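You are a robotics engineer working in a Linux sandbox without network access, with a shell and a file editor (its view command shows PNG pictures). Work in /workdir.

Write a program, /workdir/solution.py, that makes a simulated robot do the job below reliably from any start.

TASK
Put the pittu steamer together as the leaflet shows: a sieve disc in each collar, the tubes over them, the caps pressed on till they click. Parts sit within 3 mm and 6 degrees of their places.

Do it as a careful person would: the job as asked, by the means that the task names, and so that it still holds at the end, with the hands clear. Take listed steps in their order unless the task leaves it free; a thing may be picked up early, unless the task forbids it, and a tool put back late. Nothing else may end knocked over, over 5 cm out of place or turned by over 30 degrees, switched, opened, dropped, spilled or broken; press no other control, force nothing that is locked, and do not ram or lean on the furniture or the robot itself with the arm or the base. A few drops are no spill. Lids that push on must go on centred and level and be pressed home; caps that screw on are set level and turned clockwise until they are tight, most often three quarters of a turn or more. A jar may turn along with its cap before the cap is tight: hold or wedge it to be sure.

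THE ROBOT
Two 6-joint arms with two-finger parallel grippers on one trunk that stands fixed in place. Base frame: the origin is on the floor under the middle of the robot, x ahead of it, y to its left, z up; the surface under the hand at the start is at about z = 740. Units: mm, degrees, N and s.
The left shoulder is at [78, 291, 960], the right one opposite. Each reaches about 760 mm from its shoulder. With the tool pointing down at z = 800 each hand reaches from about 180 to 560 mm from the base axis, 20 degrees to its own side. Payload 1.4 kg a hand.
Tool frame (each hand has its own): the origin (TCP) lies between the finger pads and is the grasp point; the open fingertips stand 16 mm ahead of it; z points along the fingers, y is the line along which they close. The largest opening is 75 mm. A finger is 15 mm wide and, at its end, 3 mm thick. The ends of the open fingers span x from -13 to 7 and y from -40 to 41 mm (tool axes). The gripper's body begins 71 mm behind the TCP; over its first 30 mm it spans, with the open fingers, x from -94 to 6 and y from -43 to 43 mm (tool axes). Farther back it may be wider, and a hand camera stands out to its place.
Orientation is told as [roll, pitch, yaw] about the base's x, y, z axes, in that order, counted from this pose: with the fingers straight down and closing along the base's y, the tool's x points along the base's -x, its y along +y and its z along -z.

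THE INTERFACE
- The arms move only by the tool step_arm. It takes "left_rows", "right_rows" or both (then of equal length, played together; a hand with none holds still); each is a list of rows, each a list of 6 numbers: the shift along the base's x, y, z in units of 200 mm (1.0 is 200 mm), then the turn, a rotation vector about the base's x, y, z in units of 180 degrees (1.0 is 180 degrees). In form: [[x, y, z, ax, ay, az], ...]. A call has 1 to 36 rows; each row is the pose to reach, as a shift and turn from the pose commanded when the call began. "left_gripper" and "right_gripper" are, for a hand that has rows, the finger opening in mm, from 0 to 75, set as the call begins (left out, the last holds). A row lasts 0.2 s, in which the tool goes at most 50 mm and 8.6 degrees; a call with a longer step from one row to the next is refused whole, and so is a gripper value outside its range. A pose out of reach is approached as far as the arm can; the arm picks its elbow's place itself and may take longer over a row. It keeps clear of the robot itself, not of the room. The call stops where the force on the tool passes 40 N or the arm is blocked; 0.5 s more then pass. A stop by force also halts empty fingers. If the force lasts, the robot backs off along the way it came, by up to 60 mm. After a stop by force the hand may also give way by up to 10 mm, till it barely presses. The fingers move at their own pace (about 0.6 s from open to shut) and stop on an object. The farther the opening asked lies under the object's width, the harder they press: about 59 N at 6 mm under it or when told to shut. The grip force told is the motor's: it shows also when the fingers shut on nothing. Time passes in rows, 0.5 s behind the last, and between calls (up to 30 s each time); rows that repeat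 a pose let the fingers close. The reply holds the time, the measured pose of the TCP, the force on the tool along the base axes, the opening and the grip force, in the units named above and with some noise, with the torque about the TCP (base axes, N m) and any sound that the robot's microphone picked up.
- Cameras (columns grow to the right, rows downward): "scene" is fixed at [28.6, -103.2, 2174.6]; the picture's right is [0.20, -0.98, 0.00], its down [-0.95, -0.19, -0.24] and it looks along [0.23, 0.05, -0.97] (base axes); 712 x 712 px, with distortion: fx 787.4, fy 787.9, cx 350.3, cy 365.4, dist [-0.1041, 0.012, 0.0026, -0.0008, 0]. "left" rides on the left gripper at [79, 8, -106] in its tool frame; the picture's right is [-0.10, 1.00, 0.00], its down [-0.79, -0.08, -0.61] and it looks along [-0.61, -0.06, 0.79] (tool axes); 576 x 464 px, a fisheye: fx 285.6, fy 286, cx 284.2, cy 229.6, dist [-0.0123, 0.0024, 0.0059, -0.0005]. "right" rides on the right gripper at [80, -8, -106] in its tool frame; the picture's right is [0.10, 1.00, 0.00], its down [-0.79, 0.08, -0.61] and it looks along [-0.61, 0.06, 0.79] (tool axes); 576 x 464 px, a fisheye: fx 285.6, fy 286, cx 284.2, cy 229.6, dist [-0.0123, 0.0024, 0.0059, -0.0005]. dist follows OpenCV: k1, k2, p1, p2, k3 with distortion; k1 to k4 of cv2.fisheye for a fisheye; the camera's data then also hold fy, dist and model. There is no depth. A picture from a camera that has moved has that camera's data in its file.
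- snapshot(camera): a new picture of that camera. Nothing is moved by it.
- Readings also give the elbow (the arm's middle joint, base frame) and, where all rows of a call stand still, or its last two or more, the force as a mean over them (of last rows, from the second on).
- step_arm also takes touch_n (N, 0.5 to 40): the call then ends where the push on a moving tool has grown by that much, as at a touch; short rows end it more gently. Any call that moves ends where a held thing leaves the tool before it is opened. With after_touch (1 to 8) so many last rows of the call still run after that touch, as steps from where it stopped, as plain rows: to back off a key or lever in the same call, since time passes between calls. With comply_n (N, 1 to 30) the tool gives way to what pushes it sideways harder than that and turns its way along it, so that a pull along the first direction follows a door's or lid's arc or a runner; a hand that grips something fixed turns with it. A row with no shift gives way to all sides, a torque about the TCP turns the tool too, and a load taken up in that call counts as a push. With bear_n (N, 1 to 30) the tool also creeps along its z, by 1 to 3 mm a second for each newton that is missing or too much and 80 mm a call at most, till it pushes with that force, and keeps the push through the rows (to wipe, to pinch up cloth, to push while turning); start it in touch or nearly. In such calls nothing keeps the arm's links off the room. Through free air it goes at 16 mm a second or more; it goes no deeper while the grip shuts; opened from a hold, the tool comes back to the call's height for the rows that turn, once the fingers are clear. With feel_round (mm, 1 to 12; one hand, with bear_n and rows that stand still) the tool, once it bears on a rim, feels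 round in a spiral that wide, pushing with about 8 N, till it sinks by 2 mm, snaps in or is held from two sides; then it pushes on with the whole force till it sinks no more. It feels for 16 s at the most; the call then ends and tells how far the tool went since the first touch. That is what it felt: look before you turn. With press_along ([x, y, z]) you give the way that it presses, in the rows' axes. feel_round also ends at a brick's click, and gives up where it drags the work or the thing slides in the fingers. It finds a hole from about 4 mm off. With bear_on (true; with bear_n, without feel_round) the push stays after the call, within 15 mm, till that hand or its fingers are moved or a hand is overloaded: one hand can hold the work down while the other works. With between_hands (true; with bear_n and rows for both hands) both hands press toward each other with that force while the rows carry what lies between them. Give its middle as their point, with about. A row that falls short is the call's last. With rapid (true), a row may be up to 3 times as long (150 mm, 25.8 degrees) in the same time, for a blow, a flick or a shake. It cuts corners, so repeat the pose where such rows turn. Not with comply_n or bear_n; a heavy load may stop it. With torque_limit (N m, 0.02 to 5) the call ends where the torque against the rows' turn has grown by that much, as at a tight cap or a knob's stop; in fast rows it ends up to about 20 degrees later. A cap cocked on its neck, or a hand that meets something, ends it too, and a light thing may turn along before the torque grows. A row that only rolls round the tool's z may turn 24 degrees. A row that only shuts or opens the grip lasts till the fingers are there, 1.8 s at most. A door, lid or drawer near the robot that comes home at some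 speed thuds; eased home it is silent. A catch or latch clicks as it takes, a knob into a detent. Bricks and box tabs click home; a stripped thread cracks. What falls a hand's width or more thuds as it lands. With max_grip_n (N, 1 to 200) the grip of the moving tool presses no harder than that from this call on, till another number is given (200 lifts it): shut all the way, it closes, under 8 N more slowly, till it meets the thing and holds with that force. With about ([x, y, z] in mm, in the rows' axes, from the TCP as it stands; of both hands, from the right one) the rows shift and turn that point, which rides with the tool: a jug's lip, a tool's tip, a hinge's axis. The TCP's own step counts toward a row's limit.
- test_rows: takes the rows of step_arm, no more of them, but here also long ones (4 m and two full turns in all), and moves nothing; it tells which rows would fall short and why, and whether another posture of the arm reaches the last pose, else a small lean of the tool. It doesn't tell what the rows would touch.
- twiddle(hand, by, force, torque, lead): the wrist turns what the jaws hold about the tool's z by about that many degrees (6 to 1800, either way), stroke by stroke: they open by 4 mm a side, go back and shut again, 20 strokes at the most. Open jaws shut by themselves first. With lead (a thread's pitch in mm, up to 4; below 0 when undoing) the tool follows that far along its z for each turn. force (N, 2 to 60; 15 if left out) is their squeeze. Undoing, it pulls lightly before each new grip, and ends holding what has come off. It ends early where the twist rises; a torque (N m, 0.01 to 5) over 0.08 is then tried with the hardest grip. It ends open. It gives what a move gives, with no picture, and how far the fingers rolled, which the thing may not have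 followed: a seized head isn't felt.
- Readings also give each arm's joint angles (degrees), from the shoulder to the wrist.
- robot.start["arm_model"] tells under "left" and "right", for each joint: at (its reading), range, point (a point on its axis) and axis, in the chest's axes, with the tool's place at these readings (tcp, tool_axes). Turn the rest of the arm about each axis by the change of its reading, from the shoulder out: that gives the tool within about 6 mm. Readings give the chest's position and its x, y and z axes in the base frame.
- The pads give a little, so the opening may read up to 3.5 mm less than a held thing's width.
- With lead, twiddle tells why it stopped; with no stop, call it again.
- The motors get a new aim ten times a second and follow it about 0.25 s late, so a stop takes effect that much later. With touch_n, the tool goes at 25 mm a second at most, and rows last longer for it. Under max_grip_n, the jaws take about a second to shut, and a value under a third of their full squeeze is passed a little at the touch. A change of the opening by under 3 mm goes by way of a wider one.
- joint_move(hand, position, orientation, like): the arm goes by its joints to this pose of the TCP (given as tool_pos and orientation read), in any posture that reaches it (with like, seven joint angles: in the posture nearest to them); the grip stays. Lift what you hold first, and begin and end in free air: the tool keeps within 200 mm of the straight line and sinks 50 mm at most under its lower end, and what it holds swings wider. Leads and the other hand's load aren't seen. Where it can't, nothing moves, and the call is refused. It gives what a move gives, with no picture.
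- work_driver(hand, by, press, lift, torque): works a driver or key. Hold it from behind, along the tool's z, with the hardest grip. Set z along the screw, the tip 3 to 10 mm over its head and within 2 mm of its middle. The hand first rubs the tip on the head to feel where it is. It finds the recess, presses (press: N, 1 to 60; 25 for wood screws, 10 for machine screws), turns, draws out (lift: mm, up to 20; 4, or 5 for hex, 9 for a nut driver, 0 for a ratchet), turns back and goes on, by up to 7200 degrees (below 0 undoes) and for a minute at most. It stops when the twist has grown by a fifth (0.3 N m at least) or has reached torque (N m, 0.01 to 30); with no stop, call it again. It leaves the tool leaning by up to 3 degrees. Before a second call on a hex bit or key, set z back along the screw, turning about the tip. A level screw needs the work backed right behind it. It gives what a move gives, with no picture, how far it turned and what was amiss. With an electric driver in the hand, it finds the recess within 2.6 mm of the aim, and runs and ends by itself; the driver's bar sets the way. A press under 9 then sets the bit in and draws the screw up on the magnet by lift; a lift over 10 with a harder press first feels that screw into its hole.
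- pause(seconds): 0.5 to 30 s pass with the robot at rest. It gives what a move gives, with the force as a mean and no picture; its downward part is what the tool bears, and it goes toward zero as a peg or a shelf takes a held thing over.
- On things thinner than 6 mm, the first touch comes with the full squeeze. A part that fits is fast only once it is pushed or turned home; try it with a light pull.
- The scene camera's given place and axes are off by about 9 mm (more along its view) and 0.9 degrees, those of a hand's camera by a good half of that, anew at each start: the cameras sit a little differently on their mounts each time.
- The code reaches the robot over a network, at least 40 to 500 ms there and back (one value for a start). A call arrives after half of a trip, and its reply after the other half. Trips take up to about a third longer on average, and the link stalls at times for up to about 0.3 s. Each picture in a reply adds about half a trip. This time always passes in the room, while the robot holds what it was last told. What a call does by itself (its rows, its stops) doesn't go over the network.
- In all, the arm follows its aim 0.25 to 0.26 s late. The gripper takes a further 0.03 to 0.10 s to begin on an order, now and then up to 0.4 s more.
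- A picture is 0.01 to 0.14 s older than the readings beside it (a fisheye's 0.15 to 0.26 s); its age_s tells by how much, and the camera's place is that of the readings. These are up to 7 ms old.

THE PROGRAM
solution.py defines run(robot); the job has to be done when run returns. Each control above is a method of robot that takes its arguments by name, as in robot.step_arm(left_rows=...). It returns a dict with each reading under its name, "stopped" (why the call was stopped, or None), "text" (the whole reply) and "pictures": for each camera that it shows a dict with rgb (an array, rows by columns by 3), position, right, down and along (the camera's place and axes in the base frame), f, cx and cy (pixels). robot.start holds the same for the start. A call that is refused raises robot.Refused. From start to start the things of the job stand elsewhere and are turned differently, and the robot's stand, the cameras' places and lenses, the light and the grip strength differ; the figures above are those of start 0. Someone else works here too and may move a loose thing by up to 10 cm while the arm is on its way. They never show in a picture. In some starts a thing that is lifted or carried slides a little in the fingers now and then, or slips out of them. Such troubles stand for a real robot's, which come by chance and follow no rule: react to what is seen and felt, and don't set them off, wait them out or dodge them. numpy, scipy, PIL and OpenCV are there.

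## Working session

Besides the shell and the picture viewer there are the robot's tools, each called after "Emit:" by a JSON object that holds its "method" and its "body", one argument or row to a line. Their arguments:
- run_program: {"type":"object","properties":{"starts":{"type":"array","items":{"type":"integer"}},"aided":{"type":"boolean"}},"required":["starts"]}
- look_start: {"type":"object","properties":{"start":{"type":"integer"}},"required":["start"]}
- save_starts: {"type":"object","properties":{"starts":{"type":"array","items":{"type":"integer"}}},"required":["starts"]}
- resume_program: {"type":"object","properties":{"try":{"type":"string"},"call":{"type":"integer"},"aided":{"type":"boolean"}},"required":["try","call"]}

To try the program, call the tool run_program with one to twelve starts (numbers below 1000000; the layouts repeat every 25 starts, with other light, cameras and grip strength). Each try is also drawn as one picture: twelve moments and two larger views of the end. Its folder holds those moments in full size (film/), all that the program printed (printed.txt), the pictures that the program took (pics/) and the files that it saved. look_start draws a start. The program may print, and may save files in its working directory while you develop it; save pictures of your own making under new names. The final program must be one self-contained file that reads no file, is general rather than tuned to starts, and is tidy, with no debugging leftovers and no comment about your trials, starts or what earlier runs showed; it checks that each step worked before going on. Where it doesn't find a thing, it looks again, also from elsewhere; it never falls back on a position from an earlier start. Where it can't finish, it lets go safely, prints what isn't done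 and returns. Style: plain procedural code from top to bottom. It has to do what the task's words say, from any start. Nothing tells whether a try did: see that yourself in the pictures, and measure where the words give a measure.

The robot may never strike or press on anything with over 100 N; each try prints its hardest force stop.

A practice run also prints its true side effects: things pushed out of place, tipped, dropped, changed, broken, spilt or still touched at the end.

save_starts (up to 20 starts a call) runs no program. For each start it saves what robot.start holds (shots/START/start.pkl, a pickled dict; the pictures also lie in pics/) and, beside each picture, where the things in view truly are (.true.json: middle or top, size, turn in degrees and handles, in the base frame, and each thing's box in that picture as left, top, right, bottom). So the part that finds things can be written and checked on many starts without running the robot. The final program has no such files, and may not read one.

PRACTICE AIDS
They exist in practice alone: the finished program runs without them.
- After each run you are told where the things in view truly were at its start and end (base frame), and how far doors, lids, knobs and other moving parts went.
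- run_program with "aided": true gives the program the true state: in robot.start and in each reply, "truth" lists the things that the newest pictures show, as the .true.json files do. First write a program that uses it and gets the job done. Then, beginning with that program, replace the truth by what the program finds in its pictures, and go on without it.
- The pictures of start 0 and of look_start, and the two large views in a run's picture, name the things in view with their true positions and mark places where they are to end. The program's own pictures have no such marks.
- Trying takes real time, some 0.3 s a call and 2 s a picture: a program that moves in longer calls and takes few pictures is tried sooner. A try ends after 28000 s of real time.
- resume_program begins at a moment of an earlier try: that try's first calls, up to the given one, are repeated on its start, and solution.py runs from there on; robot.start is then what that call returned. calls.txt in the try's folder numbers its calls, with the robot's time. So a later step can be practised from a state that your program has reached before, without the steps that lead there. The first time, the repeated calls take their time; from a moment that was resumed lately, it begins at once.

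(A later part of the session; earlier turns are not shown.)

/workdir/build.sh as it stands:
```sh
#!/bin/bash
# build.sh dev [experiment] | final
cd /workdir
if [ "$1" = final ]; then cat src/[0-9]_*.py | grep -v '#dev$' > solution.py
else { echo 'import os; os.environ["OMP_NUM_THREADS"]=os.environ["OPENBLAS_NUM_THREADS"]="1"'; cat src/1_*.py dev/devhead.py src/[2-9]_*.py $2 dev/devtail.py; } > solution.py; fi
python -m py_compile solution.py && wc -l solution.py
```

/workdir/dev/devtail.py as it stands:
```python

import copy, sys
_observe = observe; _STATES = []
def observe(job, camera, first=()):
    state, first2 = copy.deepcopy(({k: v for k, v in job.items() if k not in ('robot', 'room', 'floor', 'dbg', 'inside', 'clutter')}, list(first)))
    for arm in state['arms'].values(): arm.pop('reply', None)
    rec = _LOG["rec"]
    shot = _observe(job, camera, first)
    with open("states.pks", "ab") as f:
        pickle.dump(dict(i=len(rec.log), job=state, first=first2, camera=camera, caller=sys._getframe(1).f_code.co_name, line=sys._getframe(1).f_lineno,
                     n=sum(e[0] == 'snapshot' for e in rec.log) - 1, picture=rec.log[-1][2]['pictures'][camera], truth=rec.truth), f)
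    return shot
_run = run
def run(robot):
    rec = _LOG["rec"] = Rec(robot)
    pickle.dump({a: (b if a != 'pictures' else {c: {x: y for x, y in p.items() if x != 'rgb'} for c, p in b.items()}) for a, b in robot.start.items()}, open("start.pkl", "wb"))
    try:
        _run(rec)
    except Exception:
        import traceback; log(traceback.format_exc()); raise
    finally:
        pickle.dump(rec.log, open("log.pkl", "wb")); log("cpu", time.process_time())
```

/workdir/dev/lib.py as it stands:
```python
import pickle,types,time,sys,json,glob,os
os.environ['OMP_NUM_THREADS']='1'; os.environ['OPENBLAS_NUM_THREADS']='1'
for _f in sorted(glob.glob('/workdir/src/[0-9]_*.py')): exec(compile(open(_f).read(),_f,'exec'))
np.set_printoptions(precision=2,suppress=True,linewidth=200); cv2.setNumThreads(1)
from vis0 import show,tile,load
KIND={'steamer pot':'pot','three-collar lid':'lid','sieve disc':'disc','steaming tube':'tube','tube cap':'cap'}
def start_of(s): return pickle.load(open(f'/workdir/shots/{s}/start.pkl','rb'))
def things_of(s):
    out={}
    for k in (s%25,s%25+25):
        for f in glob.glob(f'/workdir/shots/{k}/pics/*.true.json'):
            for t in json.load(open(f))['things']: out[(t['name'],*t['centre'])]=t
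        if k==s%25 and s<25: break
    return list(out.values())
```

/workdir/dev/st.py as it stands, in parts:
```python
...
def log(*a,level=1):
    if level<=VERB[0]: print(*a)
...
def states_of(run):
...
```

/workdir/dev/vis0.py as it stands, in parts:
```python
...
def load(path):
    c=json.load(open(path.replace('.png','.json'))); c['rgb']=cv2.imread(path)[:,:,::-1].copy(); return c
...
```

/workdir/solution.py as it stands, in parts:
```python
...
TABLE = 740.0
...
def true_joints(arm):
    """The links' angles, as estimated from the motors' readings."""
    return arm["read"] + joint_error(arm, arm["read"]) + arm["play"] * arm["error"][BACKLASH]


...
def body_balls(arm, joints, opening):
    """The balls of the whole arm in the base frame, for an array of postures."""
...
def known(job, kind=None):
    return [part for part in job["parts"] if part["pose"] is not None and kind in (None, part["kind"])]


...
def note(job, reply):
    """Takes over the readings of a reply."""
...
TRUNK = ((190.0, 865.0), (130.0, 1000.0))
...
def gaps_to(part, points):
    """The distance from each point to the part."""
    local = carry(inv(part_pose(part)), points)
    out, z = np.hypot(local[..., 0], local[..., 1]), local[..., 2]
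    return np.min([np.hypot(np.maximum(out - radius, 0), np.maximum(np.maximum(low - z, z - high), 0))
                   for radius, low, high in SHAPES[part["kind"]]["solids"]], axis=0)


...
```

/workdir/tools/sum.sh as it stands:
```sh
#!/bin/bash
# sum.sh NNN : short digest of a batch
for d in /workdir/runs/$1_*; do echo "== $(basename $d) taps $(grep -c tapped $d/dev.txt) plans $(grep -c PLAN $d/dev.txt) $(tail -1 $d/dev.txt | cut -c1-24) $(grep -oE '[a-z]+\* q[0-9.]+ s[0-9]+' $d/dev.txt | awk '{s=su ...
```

```bash
cd /workdir; for d in runs/030_*; do echo "== $d"; sed -n '/DROPPED mixed/,$p' $d/dev.txt | grep -E "PLAN|TRUTH|DROPPED|ends|FAILED|LOST|GIVENUP|hunted|found|STOPPED|gripped|pushed" | cut -c1-170; done
```

```text
== runs/030_start14
[182 432] DROPPED mixed up, lying False
[183 432] TRUTH [([639.0, -260.0, 802.0], 0), ([775.0, -295.0, 802.0], 0), ([530.0, 6.0, 887.0], 0)] believed 180
[183 432] PLAN tube [ 641. -257.] -> [ 530. -290.  740.] right lean -110 yaw 106 cost 202 135
[188 450]   gripped 58.6 [-0.39 -0.53 -0.59  0.05  0.31 -0.26]
[196 472]   pushed 5 [-20.16  59.17  30.54] False
[203 487] TRUTH [([529.0, -290.0, 770.0], 90), ([775.0, -295.0, 802.0], 0), ([530.0, 6.0, 887.0], 0)] believed 90
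[203 487] PLAN tube [ 513. -228.] -> [490. 290. 740.] right lean 85 yaw 54 cost 96 22
[211 509]   gripped 54.8 [-0.77 -0.18 -0.31 -0.99  0.2   0.06]
[220 542]   pushed 5 [1.85 1.54 3.36] False
[221 544] STOPPED stopped in row 5 (right hand): the arm was blocked; the commanded pose is now the measured one t: 544.2
[222 545]   pushed 9 [2.87 2.54 5.65] False
[229 565] DROPPED armed
[230 565] TRUTH [([498.0, 293.0, 802.0], 180), ([775.0, -295.0, 802.0], 0), ([530.0, 6.0, 887.0], 0)] believed 0
[230 565] PLAN tube [497. 297.] -> [447. -26. 824.] left lean 33 yaw 0 cost 77 10
[232 573]   ends True 18 0.0 True
[232 573] FAILED tube
[234 579] found scene tube [498. 298.] 0.73
[235 579] TRUTH [([498.0, 293.0, 802.0], 180), ([775.0, -295.0, 802.0], 0), ([530.0, 6.0, 887.0], 0)] believed 0
[235 579] PLAN tube [496. 296.] -> [447. -26. 824.] left lean 26 yaw -60 cost 83 16
[237 588]   ends True 18 0.0 True
[237 588] FAILED tube
[240 593] TRUTH [([498.0, 293.0, 802.0], 180), ([775.0, -295.0, 802.0], 0), ([530.0, 6.0, 887.0], 0)] believed 178
[240 593] PLAN tube [495. 296.] -> [470. 190. 740.] left lean 125 yaw 75 cost 214 141
[242 603]   ends False 14 0.0 False
[246 612]   gripped 59.6 [-1.07 -0.2   1.37 -0.46 -0.16 -0.19]
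[254 634]   pushed 5 [-17.04 -60.48  29.19] False
[261 649] TRUTH [([472.0, 188.0, 770.0], 90), ([775.0, -295.0, 802.0], 0), ([530.0, 6.0, 887.0], 0)] believed 89
[261 649] PLAN tube [454. 130.] -> [490. 350. 740.] left lean 50 yaw 7 cost 74 9
[264 661]   ends [np.float64(0.740742176209397), np.float64(0.349539554042763)] False
[268 669]   gripped 58.7 [-0.34 -0.05 -1.52 -0.01  0.07 -0.01]
[276 692]   pushed 5 [ 5.82  0.4  -0.5 ] False
[283 708] TRUTH [([501.0, 347.0, 802.0], 0), ([775.0, -295.0, 802.0], 0), ([530.0, 6.0, 887.0], 0)] believed 0
[283 708] PLAN tube [498. 349.] -> [447. -26. 824.] left lean 39 yaw 0 cost 89 12
[285 716]   ends True 18 0.96686494 False
[289 726]   gripped 58.9 [-0.34  0.82  1.11 -0.31 -0.14 -0.13]
[298 751]   pushed 5 [ 0.33  0.62 -0.61] False
[306 768] TRUTH end [([447.0, -28.0, 887.0], 0), ([775.0, -295.0, 802.0], 0), ([530.0, 6.0, 887.0], 0)]
== runs/030_start2
[159 390] DROPPED mixed up, lying False
[160 390] TRUTH [([570.0, -198.0, 802.0], 0), ([442.0, 19.0, 887.0], 0), ([739.0, -294.0, 802.0], 0)] believed 180
[160 390] PLAN tube [ 569. -200.] -> [ 450. -370.  740.] right lean -110 yaw 95 cost 184 137
[165 407]   gripped 59.8 [-0.69 -0.26  0.15 -0.28  0.35  0.11]
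[172 428]   pushed 5 [-8.11 62.08 29.4 ] False
[179 442] TRUTH [([458.0, -370.0, 770.0], 90), ([442.0, 19.0, 887.0], 0), ([739.0, -294.0, 802.0], 0)] believed 88
[179 442] PLAN tube [ 452. -310.] -> [ 530. -230.  740.] right lean 125 yaw 98 cost 180 129
[184 458]   gripped 58.0 [ 0.1   0.96 -0.19  0.36  0.26 -0.05]
[193 484]   pushed 5 [  6.94 -62.29  33.06] False
[194 486]   pushed 9 [  7.17 -62.89  32.41] False
[202 506] TRUTH [([528.0, -227.0, 770.0], 90), ([442.0, 19.0, 887.0], 0), ([739.0, -294.0, 802.0], 0)] believed 88
[202 506] PLAN tube [ 536. -289.] -> [490. 210. 740.] right lean 65 yaw 35 cost 78 17
[209 528]   gripped 58.1 [-0.34 -0.48 -2.48 -0.15  0.21  0.06]
[217 560]   pushed 5 [13.73 18.74 19.78] False
[218 562] STOPPED stopped in row 5 (right hand): the arm was blocked; the commanded pose is now the measured one t: 562.1
[219 563]   pushed 9 [14.45 19.36 22.28] False
[222 568] FAILED tube
[226 581] TRUTH [([230.0, -339.0, 1040.0], 127), ([442.0, 19.0, 887.0], 0), ([739.0, -294.0, 802.0], 0)] believed 53
[226 581] PLAN tube [ 182. -333.] -> [ 550. -330.  740.] right lean 65 yaw -19 cost 23 16
[232 601]   pushed 5 [5.08 0.25 3.06] False
[233 603]   pushed 9 [ 4.12 -0.04  1.47] False
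[240 622] DROPPED armed
[241 622] TRUTH [([555.0, -327.0, 802.0], 180), ([442.0, 19.0, 887.0], 0), ([739.0, -294.0, 802.0], 0)] believed 0
[241 622] PLAN tube [ 557. -330.] -> [422. -70. 824.] right lean 18 yaw 72 cost 18 7
[243 631]   ends True 16 0.0 True
[243 631] FAILED tube
[245 638] found scene tube [ 554. -330.] 0.56
[246 638] TRUTH [([555.0, -327.0, 802.0], 180), ([442.0, 19.0, 887.0], 0), ([739.0, -294.0, 802.0], 0)] believed 0
[246 638] PLAN tube [ 554. -329.] -> [422. -70. 824.] right lean 26 yaw 72 cost 29 8
[248 648]   ends True 18 0.0 True
[248 648] FAILED tube
[251 654] TRUTH [([555.0, -327.0, 802.0], 180), ([442.0, 19.0, 887.0], 0), ([739.0, -294.0, 802.0], 0)] believed 177
[251 654] PLAN tube [ 555. -331.] -> [ 450. -270.  740.] right lean -110 yaw 94 cost 200 136
[253 665]   ends False 18 0.0 False
[257 676]   gripped 59.9 [-0.25 -0.73 -0.48 -0.08  0.07 -0.25]
[265 698]   pushed 5 [-6.68 61.28 29.2 ] False
[272 713] TRUTH [([435.0, -269.0, 770.0], 90), ([442.0, 19.0, 887.0], 0), ([739.0, -294.0, 802.0], 0)] believed 90
[272 713] PLAN tube [ 431. -207.] -> [490. 290. 740.] right lean 85 yaw 54 cost 81 22
[274 723]   ends [np.float64(0.4907549382814616), 0.0] False
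[277 729]   gripped 52.9 [-0.34  0.21 -0.12  0.19  0.28 -0.04]
[285 757]   pushed 5 [ 0.94 -1.01 -1.45] False
[293 778] TRUTH [([491.0, 290.0, 802.0], 0), ([442.0, 19.0, 887.0], 0), ([739.0, -294.0, 802.0], 0)] believed 0
[293 778] PLAN tube [492. 289.] -> [421. -70. 824.] left lean 39 yaw -6 cost 51 20
[295 786]   ends True 18 0.96941155 False
[298 794]   gripped 57.9 [ 0.68 -0.2   0.8   0.01 -0.32  0.23]
[325 853]   pushed 5 [-0.54  0.69  2.21] False
[333 871] TRUTH end [([422.0, -69.0, 887.0], 0), ([442.0, 19.0, 887.0], 0), ([739.0, -294.0, 802.0], 0)]
== runs/030_start22
[193 499] DROPPED mixed up, lying True
[194 499] TRUTH [([636.0, -256.0, 802.0], 0), ([807.0, -377.0, 802.0], 0), ([498.0, -5.0, 887.0], 0)] believed 180
[194 499] PLAN tube [ 634. -264.] -> [ 490. -270.  740.] right lean -110 yaw -86 cost 193 133
[202 524]   gripped 59.7 [-0.08  0.62 -2.63  0.05  0.37  0.09]
[210 549]   pushed 5 [  1.06 -60.46  30.49] False
[214 556] FAILED tube
[216 565] DROPPED armed
[217 565] TRUTH [([488.0, -262.0, 770.0], 90), ([807.0, -377.0, 802.0], 0), ([498.0, -5.0, 887.0], 0)] believed 91
[217 565] PLAN tube [ 489. -330.] -> [ 470. -430.  740.] right lean 100 yaw -108 cost 169 118
[219 574]   ends [np.float64(0.5359332697217447), np.float64(0.7424853792009364)] True
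[219 574] FAILED tube
[241 646] hunted tube 0.4782738217801968 [ 485.51 -268.36  773.34] 87.17334050236154 -89.04824780444835
[242 646] TRUTH [([488.0, -262.0, 770.0], 90), ([807.0, -377.0, 802.0], 0), ([498.0, -5.0, 887.0], 0)] believed 87
[242 646] PLAN tube [ 484. -206.] -> [ 470. -430.  740.] right lean 50 yaw -18 cost 57 9
[244 686]   ends [np.float64(0.6220024765188278), np.float64(0.37972796749493865)] False
[247 693]   gripped 58.0 [ 0.82 -0.07  2.45 -0.26 -0.55 -0.21]
[254 715]   pushed 5 [ 5.62 -3.01 -1.12] False
[261 733] TRUTH [([479.0, -426.0, 802.0], 0), ([807.0, -377.0, 802.0], 0), ([498.0, -5.0, 887.0], 0)] believed 0
[261 733] PLAN tube [ 476. -432.] -> [481. -99. 825.] right lean 18 yaw 66 cost 28 12
[263 740]   ends True 16 0.929975 False
[266 747]   gripped 58.0 [-0.88  0.74 -0.07  0.15  0.42  0.12]
[294 811]   pushed 5 [-0.2  -0.87  0.21] False
[301 828] TRUTH end [([481.0, -93.0, 887.0], 0), ([807.0, -377.0, 802.0], 0), ([498.0, -5.0, 887.0], 0)]
== runs/030_start29
[160 383] DROPPED mixed up, lying False
[161 383] TRUTH [([603.0, -183.0, 802.0], 0), ([619.0, -304.0, 802.0], 0), ([503.0, -282.0, 802.0], 0)] believed 180
[161 383] PLAN tube [ 503. -284.] -> [ 390. -310.  740.] right lean -110 yaw 88 cost 191 133
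[167 404]   gripped 59.7 [-1.05  0.04 -1.95  0.13  0.61  0.05]
[175 427]   pushed 5 [ 1.38 61.18 30.55] False
[179 435] FAILED tube
[182 442] TRUTH [([603.0, -183.0, 802.0], 0), ([619.0, -304.0, 802.0], 0), ([383.0, -312.0, 770.0], 90)] believed 89
[182 442] PLAN tube [ 391. -249.] -> [490. 290. 740.] right lean 85 yaw 54 cost 71 23
[184 451]   GIVENUP tube [ 391.02 -248.55  770.97]
[184 451] FAILED tube
[206 517] hunted tube 0.44464081172231 [ 382.36 -313.68  776.37] 90.03945302434265 87.62019200184584
[207 517] TRUTH [([603.0, -183.0, 802.0], 0), ([619.0, -304.0, 802.0], 0), ([383.0, -312.0, 770.0], 90)] believed 90
[207 517] PLAN tube [ 380. -376.] -> [490. 210. 740.] right lean 65 yaw 35 cost 66 16
[209 555]   ends [np.float64(0.4996962578616796), np.float64(0.3736770180616512)] False
[214 566]   gripped 58.3 [ 1.14  0.16  0.46  0.2  -0.29 -0.11]
[222 591]   pushed 5 [ 0.33  1.5  -2.23] False
[229 610] DROPPED armed
[230 610] TRUTH [([603.0, -183.0, 802.0], 0), ([619.0, -304.0, 802.0], 0), ([491.0, 216.0, 802.0], 0)] believed 0
[230 610] PLAN tube [ 604. -185.] -> [446.  -6. 824.] right lean 26 yaw 37 cost 13 2
[236 628]   gripped 58.4 [-0.07 -0.14 -0.48  0.58  0.01 -0.2 ]
[245 649]   pushed 5 [-1.13 -0.36 -1.81] False
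[252 664] TRUTH [([444.0, -5.0, 887.0], 0), ([619.0, -304.0, 802.0], 0), ([491.0, 216.0, 802.0], 0)] believed 0
[252 664] PLAN tube [ 620. -306.] -> [422. -93. 824.] right lean 26 yaw 70 cost 20 8
[257 679]   gripped 58.7 [-0.63 -0.35  0.74  0.   -0.18 -0.03]
[270 709]   pushed 5 [ 0.23  0.4  -0.3 ] False
[277 722] TRUTH [([444.0, -5.0, 887.0], 0), ([422.0, -91.0, 887.0], 0), ([491.0, 216.0, 802.0], 0)] believed 0
[277 722] PLAN tube [493. 214.] -> [359. -29. 824.] left lean 26 yaw -68 cost 30 14
[279 729]   ends True 18 0.975458 False
[283 738]   gripped 59.6 [ 0.12 -0.08  0.23  0.05 -0.02 -0.11]
[299 774]   pushed 5 [-1.84  1.66  1.18] False
[306 789] TRUTH end [([444.0, -5.0, 887.0], 0), ([422.0, -91.0, 887.0], 0), ([357.0, -28.0, 887.0], 0)]
== runs/030_start3
[151 363] DROPPED mixed up, lying True
[152 363] TRUTH [([520.0, -250.0, 802.0], 0), ([421.0, -309.0, 802.0], 0), ([535.0, -366.0, 802.0], 0)] believed 180
[152 363] PLAN tube [ 520. -250.] -> [490. 290. 740.] left lean -110 yaw 89 cost 203 133
[163 396]   gripped 59.4 [ 0.06 -0.62 -1.3  -0.49 -0.37 -0.09]
[171 424]   pushed 5 [-2.2  61.07 29.7 ] False
[177 438] DROPPED armed
[178 438] TRUTH [([483.0, 286.0, 770.0], 90), ([421.0, -309.0, 802.0], 0), ([535.0, -366.0, 802.0], 0)] believed 90
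[178 438] PLAN tube [484. 348.] -> [470. 450. 740.] left lean 65 yaw -10 cost 59 18
[180 448]   ends [np.float64(0.4977755350454677), np.float64(0.6677779321882333)] True
[180 448] FAILED tube
[202 517] hunted tube 0.5154456473798268 [483.46 287.54 771.32] 85.67715993063452 90.86816714316255
[203 517] TRUTH [([483.0, 286.0, 770.0], 90), ([421.0, -309.0, 802.0], 0), ([535.0, -366.0, 802.0], 0)] believed 86
[203 517] PLAN tube [484. 225.] -> [470. 450. 740.] left lean 50 yaw 20 cost 55 9
[205 555]   ends [np.float64(0.706934893821033), np.float64(0.4276271039306332)] False
[209 564]   gripped 58.9 [ 0.02  0.33 -1.88  0.39 -0.15  0.22]
[216 584]   pushed 5 [ 4.43  2.05 -0.47] False
[224 602] TRUTH [([480.0, 453.0, 802.0], 0), ([421.0, -309.0, 802.0], 0), ([535.0, -366.0, 802.0], 0)] believed 0
[224 602] PLAN tube [478. 454.] -> [451.  46. 824.] left lean 18 yaw -33 cost 17 1
[226 609]   ends True 16 0.9662124 False
[229 615]   gripped 59.1 [-0.58 -0.21  0.95 -0.07  0.22  0.23]
[238 638]   pushed 5 [-1.29 -0.67  0.74] False
[245 654] TRUTH end [([451.0, 46.0, 887.0], 0), ([421.0, -309.0, 802.0], 0), ([535.0, -366.0, 802.0], 0)]
== runs/030_start9
[190 456] DROPPED mixed up, lying False
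[191 456] TRUTH [([498.0, -80.0, 887.0], 0), ([744.0, -340.0, 802.0], 0), ([673.0, -448.0, 802.0], 0)] believed 180
[191 456] PLAN tube [ 674. -449.] -> [ 410. -550.  740.] right lean -110 yaw -126 cost 205 133
[198 479]   gripped 58.0 [-0.14  0.44 -2.2   0.14  0.27  0.31]
[206 509]   pushed 5 [-37.26 -49.41  30.04] False
[210 516] FAILED tube
[214 526] TRUTH [([498.0, -80.0, 887.0], 0), ([744.0, -340.0, 802.0], 0), ([406.0, -545.0, 770.0], 90)] believed 94
[214 526] PLAN tube [ 372. -595.] -> [ 610. -250.  740.] right lean 65 yaw -10 cost 68 17
[220 546]   gripped 58.4 [ 1.44  0.38  0.16 -0.18  0.07  0.33]
[221 549] STOPPED stopped in row 11 (right hand): the held thing left the tool; the commanded pose is now the measured one t: 549.4
[222 550]   LOST from the hand tube 0.0
[222 550] FAILED tube
[244 620] hunted tube 0.49653944050528237 [ 384.61 -517.69  774.46] 91.95547325108357 53.48053891073761
[245 620] TRUTH [([498.0, -80.0, 887.0], 0), ([744.0, -340.0, 802.0], 0), ([384.0, -520.0, 770.0], 90)] believed 92
[245 620] PLAN tube [ 347. -568.] -> [490. 290. 740.] right lean 85 yaw 54 cost 88 22
[247 658]   ends [np.float64(0.42944639365923315), np.float64(0.49381303473985433)] False
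[252 668]   gripped 54.2 [ 0.42 -0.28 -0.78 -0.04 -0.08 -0.14]
[260 697]   pushed 5 [3.97 4.93 4.62] False
[261 699] STOPPED stopped in row 5 (right hand): the arm was blocked; the commanded pose is now the measured one t: 699.3
[262 700]   pushed 9 [4.67 6.   7.84] False
[269 721] DROPPED armed
[270 721] TRUTH [([498.0, -80.0, 887.0], 0), ([744.0, -340.0, 802.0], 0), ([496.0, 298.0, 802.0], 180)] believed 0
[270 721] PLAN tube [497. 299.] -> [433. -18. 824.] left lean 26 yaw -40 cost 18 2
[272 727]   ends True 18 0.0 True
[272 727] FAILED tube
[274 732] found scene tube [498. 298.] 0.81
[275 732] TRUTH [([498.0, -80.0, 887.0], 0), ([744.0, -340.0, 802.0], 0), ([496.0, 298.0, 802.0], 180)] believed 0
[275 732] PLAN tube [497. 298.] -> [433. -18. 824.] left lean 33 yaw -41 cost 29 4
[277 740]   ends True 18 0.0 True
[277 740] FAILED tube
[280 745] TRUTH [([498.0, -80.0, 887.0], 0), ([744.0, -340.0, 802.0], 0), ([496.0, 298.0, 802.0], 180)] believed 180
[280 745] PLAN tube [497. 299.] -> [410. 230. 740.] left lean -110 yaw -101 cost 221 133
[282 755]   ends False 20 0.0 False
[288 768]   gripped 59.9 [ 0.86  0.76 -0.03  0.11 -0.23  0.1 ]
[296 791]   pushed 5 [-12.96 -59.25  29.03] False
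[303 806] TRUTH [([498.0, -80.0, 887.0], 0), ([744.0, -340.0, 802.0], 0), ([403.0, 231.0, 769.0], 90)] believed 89
[303 806] PLAN tube [391. 170.] -> [490. 370. 740.] left lean 50 yaw 9 cost 72 9
[305 815]   ends [np.float64(0.6805773876657296), np.float64(0.4076740716124104)] False
[308 822]   gripped 58.0 [ 1.06 -0.05 -1.13 -0.4  -0.11 -0.12]
[316 844]   pushed 5 [ 2.23  0.61 -1.19] False
[323 860] TRUTH [([498.0, -80.0, 887.0], 0), ([744.0, -340.0, 802.0], 0), ([492.0, 370.0, 802.0], 0)] believed 0
[323 860] PLAN tube [493. 371.] -> [433. -19. 824.] left lean 39 yaw -41 cost 37 6
[325 867]   ends True 18 0.9546688 False
[330 878]   gripped 58.1 [ 0.33  0.2   0.34 -0.34 -0.26 -0.22]
[344 910]   pushed 5 [-0.12  0.71 -1.31] False
[351 925] TRUTH end [([498.0, -80.0, 887.0], 0), ([744.0, -340.0, 802.0], 0), ([433.0, -19.0, 887.0], 0)]
```

```bash
cd /workdir; cp versions/v027_final.py solution.py; cd dev; cat > k12.py <<'E'
from st import *
for run,i0 in (('030_start14',220),('030_start2',217),('030_start9',260),('030_start2',285),('030_start29',222)):
    L=pickle.load(open(f'/workdir/runs/{run}/log.pkl','rb'))
    s=[s for s in states_of(run) if s['i']<i0][-1]; job=s['job']; arm=job['arms']['right']; print('==',run,s['i'],s['caller'],arm['error'][:6])
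    for i in range(s['i']-1,i0+3):
        n,k,r=L[i-1]
        if n=='snapshot': continue
        note(job,r); q=true_joints(arm); c,rad=body_balls(arm,q[None],arm['opening']); c=c[0]
        g={'table':c[:,2]-TABLE-rad}
        for j,(front,top) in enumerate(TRUNK): g[f'trunk{j}']=np.hypot(np.maximum(c[:,0]-front,0),np.maximum(c[:,2]-top,0))-rad
        for j,p in enumerate(known(job)):
            if p['arm'] is None: g[p['kind']+str(j)]=gaps_to(p,c)-rad
        print(i,n,np.array(r['right_tool_pos']),'q',arm['read'].round(1),'F',np.array(r['right_ft_force']),'T',r['right_wrist_torque'],[(a,round(b.min()),int(b.argmin()),c[b.argmin()].round()) for a,b in g.items() if b.min()<22],r['stopped'])
E
python k12.py; grep -A0 -E "^\[(21[3-9]|22[0-2]) " ../runs/030_start2/dev.txt | cut -c1-200
```

```text
== 030_start14 217 still_held [ 0.39  0.79 -0.03 -1.17  0.34  0.73]
216 step_arm [490.8 288.4 895.4] q [ 53.7  67.6  61.7 -36.3  89.4  -0.7] F [-1.8 -2.1 -2.4] T [0.04, -0.04, -0.02] [('trunk1', -45, 0, array([ 100., -238.,  984.]))] None
218 step_arm [494.1 282.6 858. ] q [ 53.2  70.6  59.7 -32.5  89.3  -0.5] F [-0.5 -1.9 -0.1] T [-0.07, 0.07, 0.01] [('trunk1', -45, 0, array([ 102., -238.,  981.]))] None
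219 step_arm [495.7 284.3 855.9] q [ 53.2  71.8  59.2 -34.5  89.4  -0.4] F [-2.4 -2.3 -0.8] T [0.06, -0.05, -0.07] [('trunk1', -45, 0, array([ 102., -238.,  980.]))] None
220 step_arm [494.7 284.2 853.5] q [ 53.2  71.9  59.3 -34.3  89.4  -0.5] F [-1.9 -2.3  3.6] T [0.08, -0.06, -0.03] [('trunk1', -45, 0, array([ 102., -237.,  980.]))] None
221 step_arm [495.  284.4 854.4] q [ 53.2  71.9  59.2 -34.4  89.5  -0.5] F [ 0.5 -0.2  0.5] T [-0.2, 0.15, 0.03] [('trunk1', -45, 0, array([ 102., -237.,  980.]))] stopped in row 5 (right hand): the arm was blocked; the commanded pose is now the measured one
222 joint_move [495.4 284.7 856.2] q [ 53.2  71.8  59.1 -34.5  89.3  -0.5] F [ 0.1 -0.6 -1.3] T [-0.03, -0.01, -0.01] [('trunk1', -45, 0, array([ 102., -238.,  980.]))] None
== 030_start2 214 still_held [ 0.2   1.04  0.09  0.48  0.8  -2.72]
213 step_arm [489.3 214.1 863.3] q [ 53.5  56.7  74.1 -19.  106.3  10.7] F [-2.3 -1.6 -2.6] T [0.08, -0.1, -0.07] [('trunk1', -45, 0, array([ 103., -241.,  992.]))] None
215 step_arm [490.  219.7 843.3] q [ 53.7  60.1  74.8 -25.7 106.5  10.8] F [-2.5 -3.1 -0.8] T [0.12, -0.06, -0.03] [('trunk1', -45, 0, array([ 103., -240.,  989.]))] None
216 step_arm [495.8 226.7 843.6] q [ 53.7  62.3  74.1 -31.2 106.7  10.8] F [-1.1 -2.9  0.4] T [0.07, -0.03, -0.05] [('trunk1', -45, 0, array([ 104., -239.,  987.]))] None
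217 step_arm [495.6 226.8 842.1] q [ 53.7  62.4  73.9 -30.9 106.6  10.8] F [0.4 1.4 2.6] T [-0.04, -0.02, 0.01] [('trunk1', -45, 0, array([ 104., -239.,  987.]))] None
218 step_arm [495.4 227.  843. ] q [ 53.8  62.4  74.1 -31.3 106.6  10.7] F [-0.1 -1.   1.6] T [-0.08, 0.03, 0.0] [('trunk1', -45, 0, array([ 104., -239.,  987.]))] stopped in row 5 (right hand): the arm was blocked; the commanded pose is now the measured one
219 joint_move [496.1 227.  844.7] q [ 53.7  62.3  74.  -31.2 106.7  10.8] F [-0.2 -0.8 -1.2] T [0.0, 0.0, -0.01] [('trunk1', -45, 0, array([ 104., -239.,  987.]))] None
== 030_start9 257 still_held [ 0.22  1.03 -0.12  1.06  0.42  1.3 ]
256 step_arm [484.2 293.  906.5] q [ 54.4  66.2  62.  -35.6  89.9  -0.1] F [ 0.1 -0.6 -1.9] T [0.11, -0.09, -0.01] [('trunk1', -45, 0, array([ 108., -240.,  984.]))] None
258 step_arm [488.4 290.8 873. ] q [ 54.1  70.6  60.9 -38.3  90.   -0.4] F [-0.1  0.  -1.8] T [0.02, 0.01, 0.01] [('trunk1', -45, 0, array([ 109., -239.,  980.]))] None
259 step_arm [489.3 292.5 868.7] q [ 54.1  72.2  60.2 -40.8  90.   -0.4] F [ 0.7  0.8 -2.1] T [0.0, 0.0, 0.0] [('trunk1', -45, 0, array([ 109., -238.,  978.]))] None
260 step_arm [489.  292.2 865.9] q [ 54.1  72.4  60.2 -40.6  89.9  -0.3] F [-0.1  2.1  1.2] T [0.01, 0.03, -0.01] [('trunk1', -45, 0, array([ 109., -238.,  978.]))] None
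261 step_arm [489.3 292.5 867.6] q [ 54.1  72.3  60.1 -40.7  89.9  -0.3] F [ 1.2 -0.5  0.9] T [-0.18, 0.08, -0.01] [('trunk1', -45, 0, array([ 109., -238.,  978.]))] stopped in row 5 (right hand): the arm was blocked; the commanded pose is now the measured one
262 joint_move [489.3 292.8 869.3] q [ 54.1  72.2  60.1 -40.6  90.   -0.4] F [-1.4 -1.7 -0.3] T [0.01, -0.03, -0.03] [('trunk1', -45, 0, array([ 109., -238.,  978.]))] None
== 030_start2 282 still_held [ 0.21  1.05  0.15  0.4   0.79 -2.79]
281 step_arm [482.6 292.1 904.6] q [ 54.1  66.9  64.1 -41.1  89.3   3.7] F [ 0.5  1.5 -1.6] T [0.13, -0.03, 0.0] [('trunk1', -45, 0, array([ 105., -237.,  983.]))] None
283 step_arm [486.6 288.4 866. ] q [ 53.6  70.6  62.  -38.8  89.1   3.5] F [ 0.1 -1.7 -2. ] T [-0.04, 0.08, 0.0] [('trunk1', -45, 0, array([ 106., -236.,  979.]))] None
284 step_arm [487.4 289.5 862.7] q [ 53.7  71.7  61.4 -40.3  89.2   3.5] F [ 1.4  1.  -2.6] T [0.04, -0.03, 0.02] [('trunk1', -45, 0, array([ 106., -236.,  978.]))] None
285 step_arm [486.9 289.2 859.7] q [ 53.6  71.9  61.4 -40.   89.    3.6] F [1.5 1.8 2.1] T [0.09, -0.05, -0.01] [('trunk1', -45, 0, array([ 106., -236.,  978.]))] None
286 step_arm [487.4 289.2 861.5] q [ 53.6  71.8  61.5 -40.2  89.1   3.5] F [-1.1 -0.6 -0.6] T [0.05, -0.09, -0.03] [('trunk1', -45, 0, array([ 106., -236.,  978.]))] None
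287 step_arm [487.7 289.1 861.9] q [ 53.6  71.8  61.5 -40.3  89.2   3.5] F [-1.   0.8 -0.8] T [-0.04, -0.02, -0.01] [('trunk1', -45, 0, array([ 106., -236.,  978.]))] None
== 030_start29 219 still_held [ 0.65  0.52 -0.15  3.07  2.56 -0.1 ]
218 step_arm [482.8 216.1 872.8] q [ 53.9  54.9  75.9 -20.1 105.2   8.8] F [-1.1 -1.6 -1.8] T [0.02, -0.06, 0.01] [('trunk1', -45, 0, array([ 113., -243.,  993.]))] None
220 step_arm [480.2 216.2 840.5] q [ 54.1  58.4  76.2 -22.8 105.3   9. ] F [-0.6 -0.1 -1.1] T [-0.01, 0.05, -0.04] [('trunk1', -45, 0, array([ 114., -241.,  990.]))] None
221 step_arm [480.8 217.5 831.2] q [ 54.1  59.9  76.2 -24.9 105.3   9. ] F [ 1.   0.9 -1.7] T [-0.04, 0.08, -0.04] [('trunk1', -45, 0, array([ 114., -240.,  988.]))] None
222 step_arm [480.8 216.5 828.5] q [ 54.   60.1  76.2 -24.6 105.1   9.1] F [2.3 3.1 3.2] T [-0.07, 0.08, -0.03] [('trunk1', -45, 0, array([ 114., -240.,  988.]))] None
223 step_arm [481.4 216.2 830.3] q [ 53.9  59.9  76.3 -24.7 105.2   9.1] F [-0.1 -0.6  0.2] T [0.02, -0.04, -0.01] [('trunk1', -45, 0, array([ 114., -240.,  988.]))] None
224 step_arm [481.3 216.4 830.7] q [ 54.   59.9  76.4 -24.9 105.1   9. ] F [-1.6 -2.2 -0.3] T [0.05, 0.01, 0.02] [('trunk1', -45, 0, array([ 114., -240.,  988.]))] None
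[213 551]   glide r 56 push [-1.  1. -1. -1. -1. -1.] miss [-0.06 -0.06  0.39 -1.02 -0.04 -0.11]
[214 551]   look r tube* q0.41 s20 t0.0 (1 -3 -1 t178)
[215 555]   glide r 7 push [ 1.  1.  1. -1.  1.  1.] miss [ 0.   -0.49 -0.01 -2.14 -0.04 -0.06]
[216 558]   glide r 10 push [ 0.6  1.  -1.  -1.   0.6  0.3] miss [-0.06 -1.04 -0.36 -2.58  0.1   0.02]
[217 560]   pushed 5 [13.73 18.74 19.78] False
[218 562] STOPPED stopped in row 5 (right hand): the arm was blocked; the commanded pose is now the measured one t: 562.1
--
[219 563]   pushed 9 [14.45 19.36 22.28] False
[221 568]   glide r 7 push [-1.  -1.  -1.   1.  -1.  -0.3] miss [ 0.02  0.33 -0.01  0.87  0.01 -0.02]
[222 568]   look r tube* q0.53 s617 t1.5 (2 1 6 t179)
[222 568] FAILED tube
[222 568]   route 2 4589 18 100
```

```bash
cd /workdir; tools/sum.sh 029 6; ./build.sh final; python tools/lint.py; cp solution.py versions/v031_final.py; diff versions/v027_final.py solution.py; awk 'length>121' solution.py | head
```

```text
== 029_start108262 taps 10 plans 10 [257 667] cpu 51.2320373 tube*s63 
== 029_start20350 taps 10 plans 12 [293 768] cpu 50.1795226 
[49 120] FAILED lid
== 029_start219413 taps 10 plans 11 [286 687] cpu 55.3665078 
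[29 72] FAILED lid
== 029_start31401 taps 10 plans 11 [294 741] cpu 59.0828456 
== 029_start320666 taps 11 plans 13 [321 866] cpu 56.1764800 
[295 792]   GIVENUP cap [ 258.04 -462.22  739.99]
[295 792] FAILED cap
== 029_start42728 taps 89 plans 60 [1538 3612] cpu 501.4198 tube*s151 tube*s384 tube*s161 cap*s828 cap*s273 cap*s431 cap*s879 cap*s305 cap*s536 
[180 410] STOPPED stopped in row 12 (right hand): the held thing left the tool; the commanded pose is now the measured one t: 409.
[181 410]   LOST from the hand tube 0.0
[181 410] FAILED tube
[203 471] hunted tube 0.5016301719651094 [ 524.12 -481.02  770.18] 89.76217330550983 87.9870367575411
[304 754] FAILED cap
[431 1024] FAILED cap
== 029_start431847 taps 13 plans 13 [335 819] cpu 60.1764490 
== 029_start53904 taps 10 plans 12 [316 772] cpu 55.1050816 
== 029_start64155 taps 10 plans 13 [328 830] cpu 62.2926647 lid*s405 
[165 403] STOPPED stopped in row 11 (right hand): the held thing left the tool; the commanded pose is now the measured one t: 403.
[166 404]   LOST from the hand tube 0.2
[166 404] FAILED tube
[227 571] STOPPED stopped in row 14 (right hand): the held thing left the tool; the commanded pose is now the measured one t: 571.
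[228 572]   LOST from the hand tube 0.0
[228 572] FAILED tube
== 029_start75581 taps 13 plans 11 [302 724] cpu 54.4688263 
== 029_start86732 taps 10 plans 12 [304 845] cpu 56.5300364 
[73 192]   GIVENUP disc [404.82  83.16 740.  ]
== 029_start97009 taps 10 plans 13 [320 873] cpu 55.6755065 
2047 solution.py
keys used once ['collar', 'wall', 'rings', 'sides', 'tints', 'model', 'fy', 'position', 'rgb', 'expected', 'slack', 'effect', 'cap', 'ignored', 'over', 'on', 'reach', 'width', 'depth', 'askew']
442 102     redness = np.log(cv2.GaussianBlur(red + 4, (0, 0), 0.9) 
no docstring: ['shift', 'step_between', 'tilt_of', 'yaw_of', 'nominal_base', 'true_base', 'circle', 'middle_of', 'pixels', 'read_camera', 'camera_pose', 'blockers_of', 'known', 'seated', 'loose', 'missing', 'read_pose', 'set_jaws', 'height_of_arrival', 'cheapest', 'shoulder_near', 'view_pose', 'run']
259c259
<     "tube": dict(rings=[(27.4, 2.5, RIDGE, 32, 180), (25.3, 125.0, EDGE, 32, 180), (29.7, 30.2, EDGE, 8, 80),
---
>     "tube": dict(rings=[(27.4, 2.5, RIDGE, 28, 157.5), (25.3, 125.0, EDGE, 32, 180), (29.7, 30.2, EDGE, 8, 80),
760a761,786
> def swap_ends(job, shot, tube):
>     """Turns a tube's estimate end for end where the picture shows it the other way round. Returns whether it did.
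> 
>     The bead at the foot of a standing tube shows as a bright ring. A lying tube is fitted both ways.
>     """
>     believed = tube["pose"]
>     swapped = believed @ shift(0, 0, SHAPES["tube"]["height"]) @ turn(1, 180.0)
>     if abs(believed[2, 2]) > 0.9:
>         upright = believed[2, 2] > 0
>         marks = marks_of(shot, "tube", believed if upright else swapped, blockers_of(job, tube))[0]
>         bead = marks[marks[:, 6] == RIDGE]
>         wrong = len(bead) >= 8 and (np.median(find_edges(shot, bead, 3)[2]) > 0.3) != upright
>     else:
>         qualities = []
>         for pose in (believed, swapped):
>             tube["pose"] = pose
>             fit = locate(job, shot, tube, 2.5)
>             qualities.append(fit["quality"] if fit else 0.0)
>         wrong = qualities[1] > qualities[0] + 0.05 * max(len(tube["failed"]), 1)
>     tube["pose"] = swapped if wrong else believed
>     if wrong:
>         tube["trust"] = 2
>         forget(job, tube, slack_of(tube, 2.0) + np.eye(6) * 0.05**2)
>     return wrong
> 
> 
1184a1211
>     dict(kind="tube", at=(0, 0, 50), ahead=3, width=59.0, open=75, back=80, leans=(-110, -125), tips=(-90, -90)),
1264c1291
<             yaws = [heading + 180 * (way["lean"] < 0)]
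---
>             yaws = np.arange(0, 360, 15) if tilt_of(frame) > 170 else [heading + 180 * (way["lean"] < 0)]
1355c1382
<                     if part["kind"] != "pot" and astray(part) and len(part["failed"]) < 6)
---
>                     if part["kind"] != "pot" and astray(part) and len(part["failed"]) < 8)
1759a1787,1788
>     if part["kind"] == "tube" and part["hunts"] and part["seat"] is None and swap_ends(job, shot, part):
>         return False
1906c1935
<     A spot on the table where the part meets something first is barred.
---
>     A spot on the table is barred where the part meets something first, or cannot be stood upright at once.
1912,1915c1941,1944
<     if tipped or press_home(job, arm, seat) or height_over(plan["part"], seat) < 7:
<         return True
<     job["barred"].append(seat_place(seat))
<     return False
---
>     down = tipped or press_home(job, arm, seat) or height_over(plan["part"], seat) < 7
>     if not down or plan["tip"] > FALLEN:
>         job["barred"].append(seat_place(seat))
>     return down
1988c2017
<         if next_kind(job) is None or idle > 3:
---
>         if next_kind(job) is None or idle > 3 or any(len(part["failed"]) > 10 for part in job["parts"]):
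```

```bash
cd /workdir; cmp solution.py versions/v031_final.py && echo same; wc -l solution.py; python tools/lint.py; python -c "import ast;ast.parse(open('solution.py').read())"; ls; ls runs 2>/dev/null | tail
```

```text
same
2047 solution.py
keys used once ['collar', 'wall', 'rings', 'sides', 'tints', 'model', 'fy', 'position', 'rgb', 'expected', 'slack', 'effect', 'cap', 'ignored', 'over', 'on', 'reach', 'width', 'depth', 'askew']
442 102     redness = np.log(cv2.GaussianBlur(red + 4, (0, 0), 0.9) 
no docstring: ['shift', 'step_between', 'tilt_of', 'yaw_of', 'nominal_base', 'true_base', 'circle', 'middle_of', 'pixels', 'read_camera', 'camera_pose', 'blockers_of', 'known', 'seated', 'loose', 'missing', 'read_pose', 'set_jaws', 'height_of_arrival', 'cheapest', 'shoulder_near', 'view_pose', 'run']
__pycache__
build.sh
dev
pics
runs
shots
solution.py
src
src_v1
src_v2
src_v3
src_v4
src_v5
src_v6
src_v7
start0
tools
versions
view
029_start64155
029_start75581
029_start86732
029_start97009
030_start14
030_start2
030_start22
030_start29
030_start3
030_start9
```

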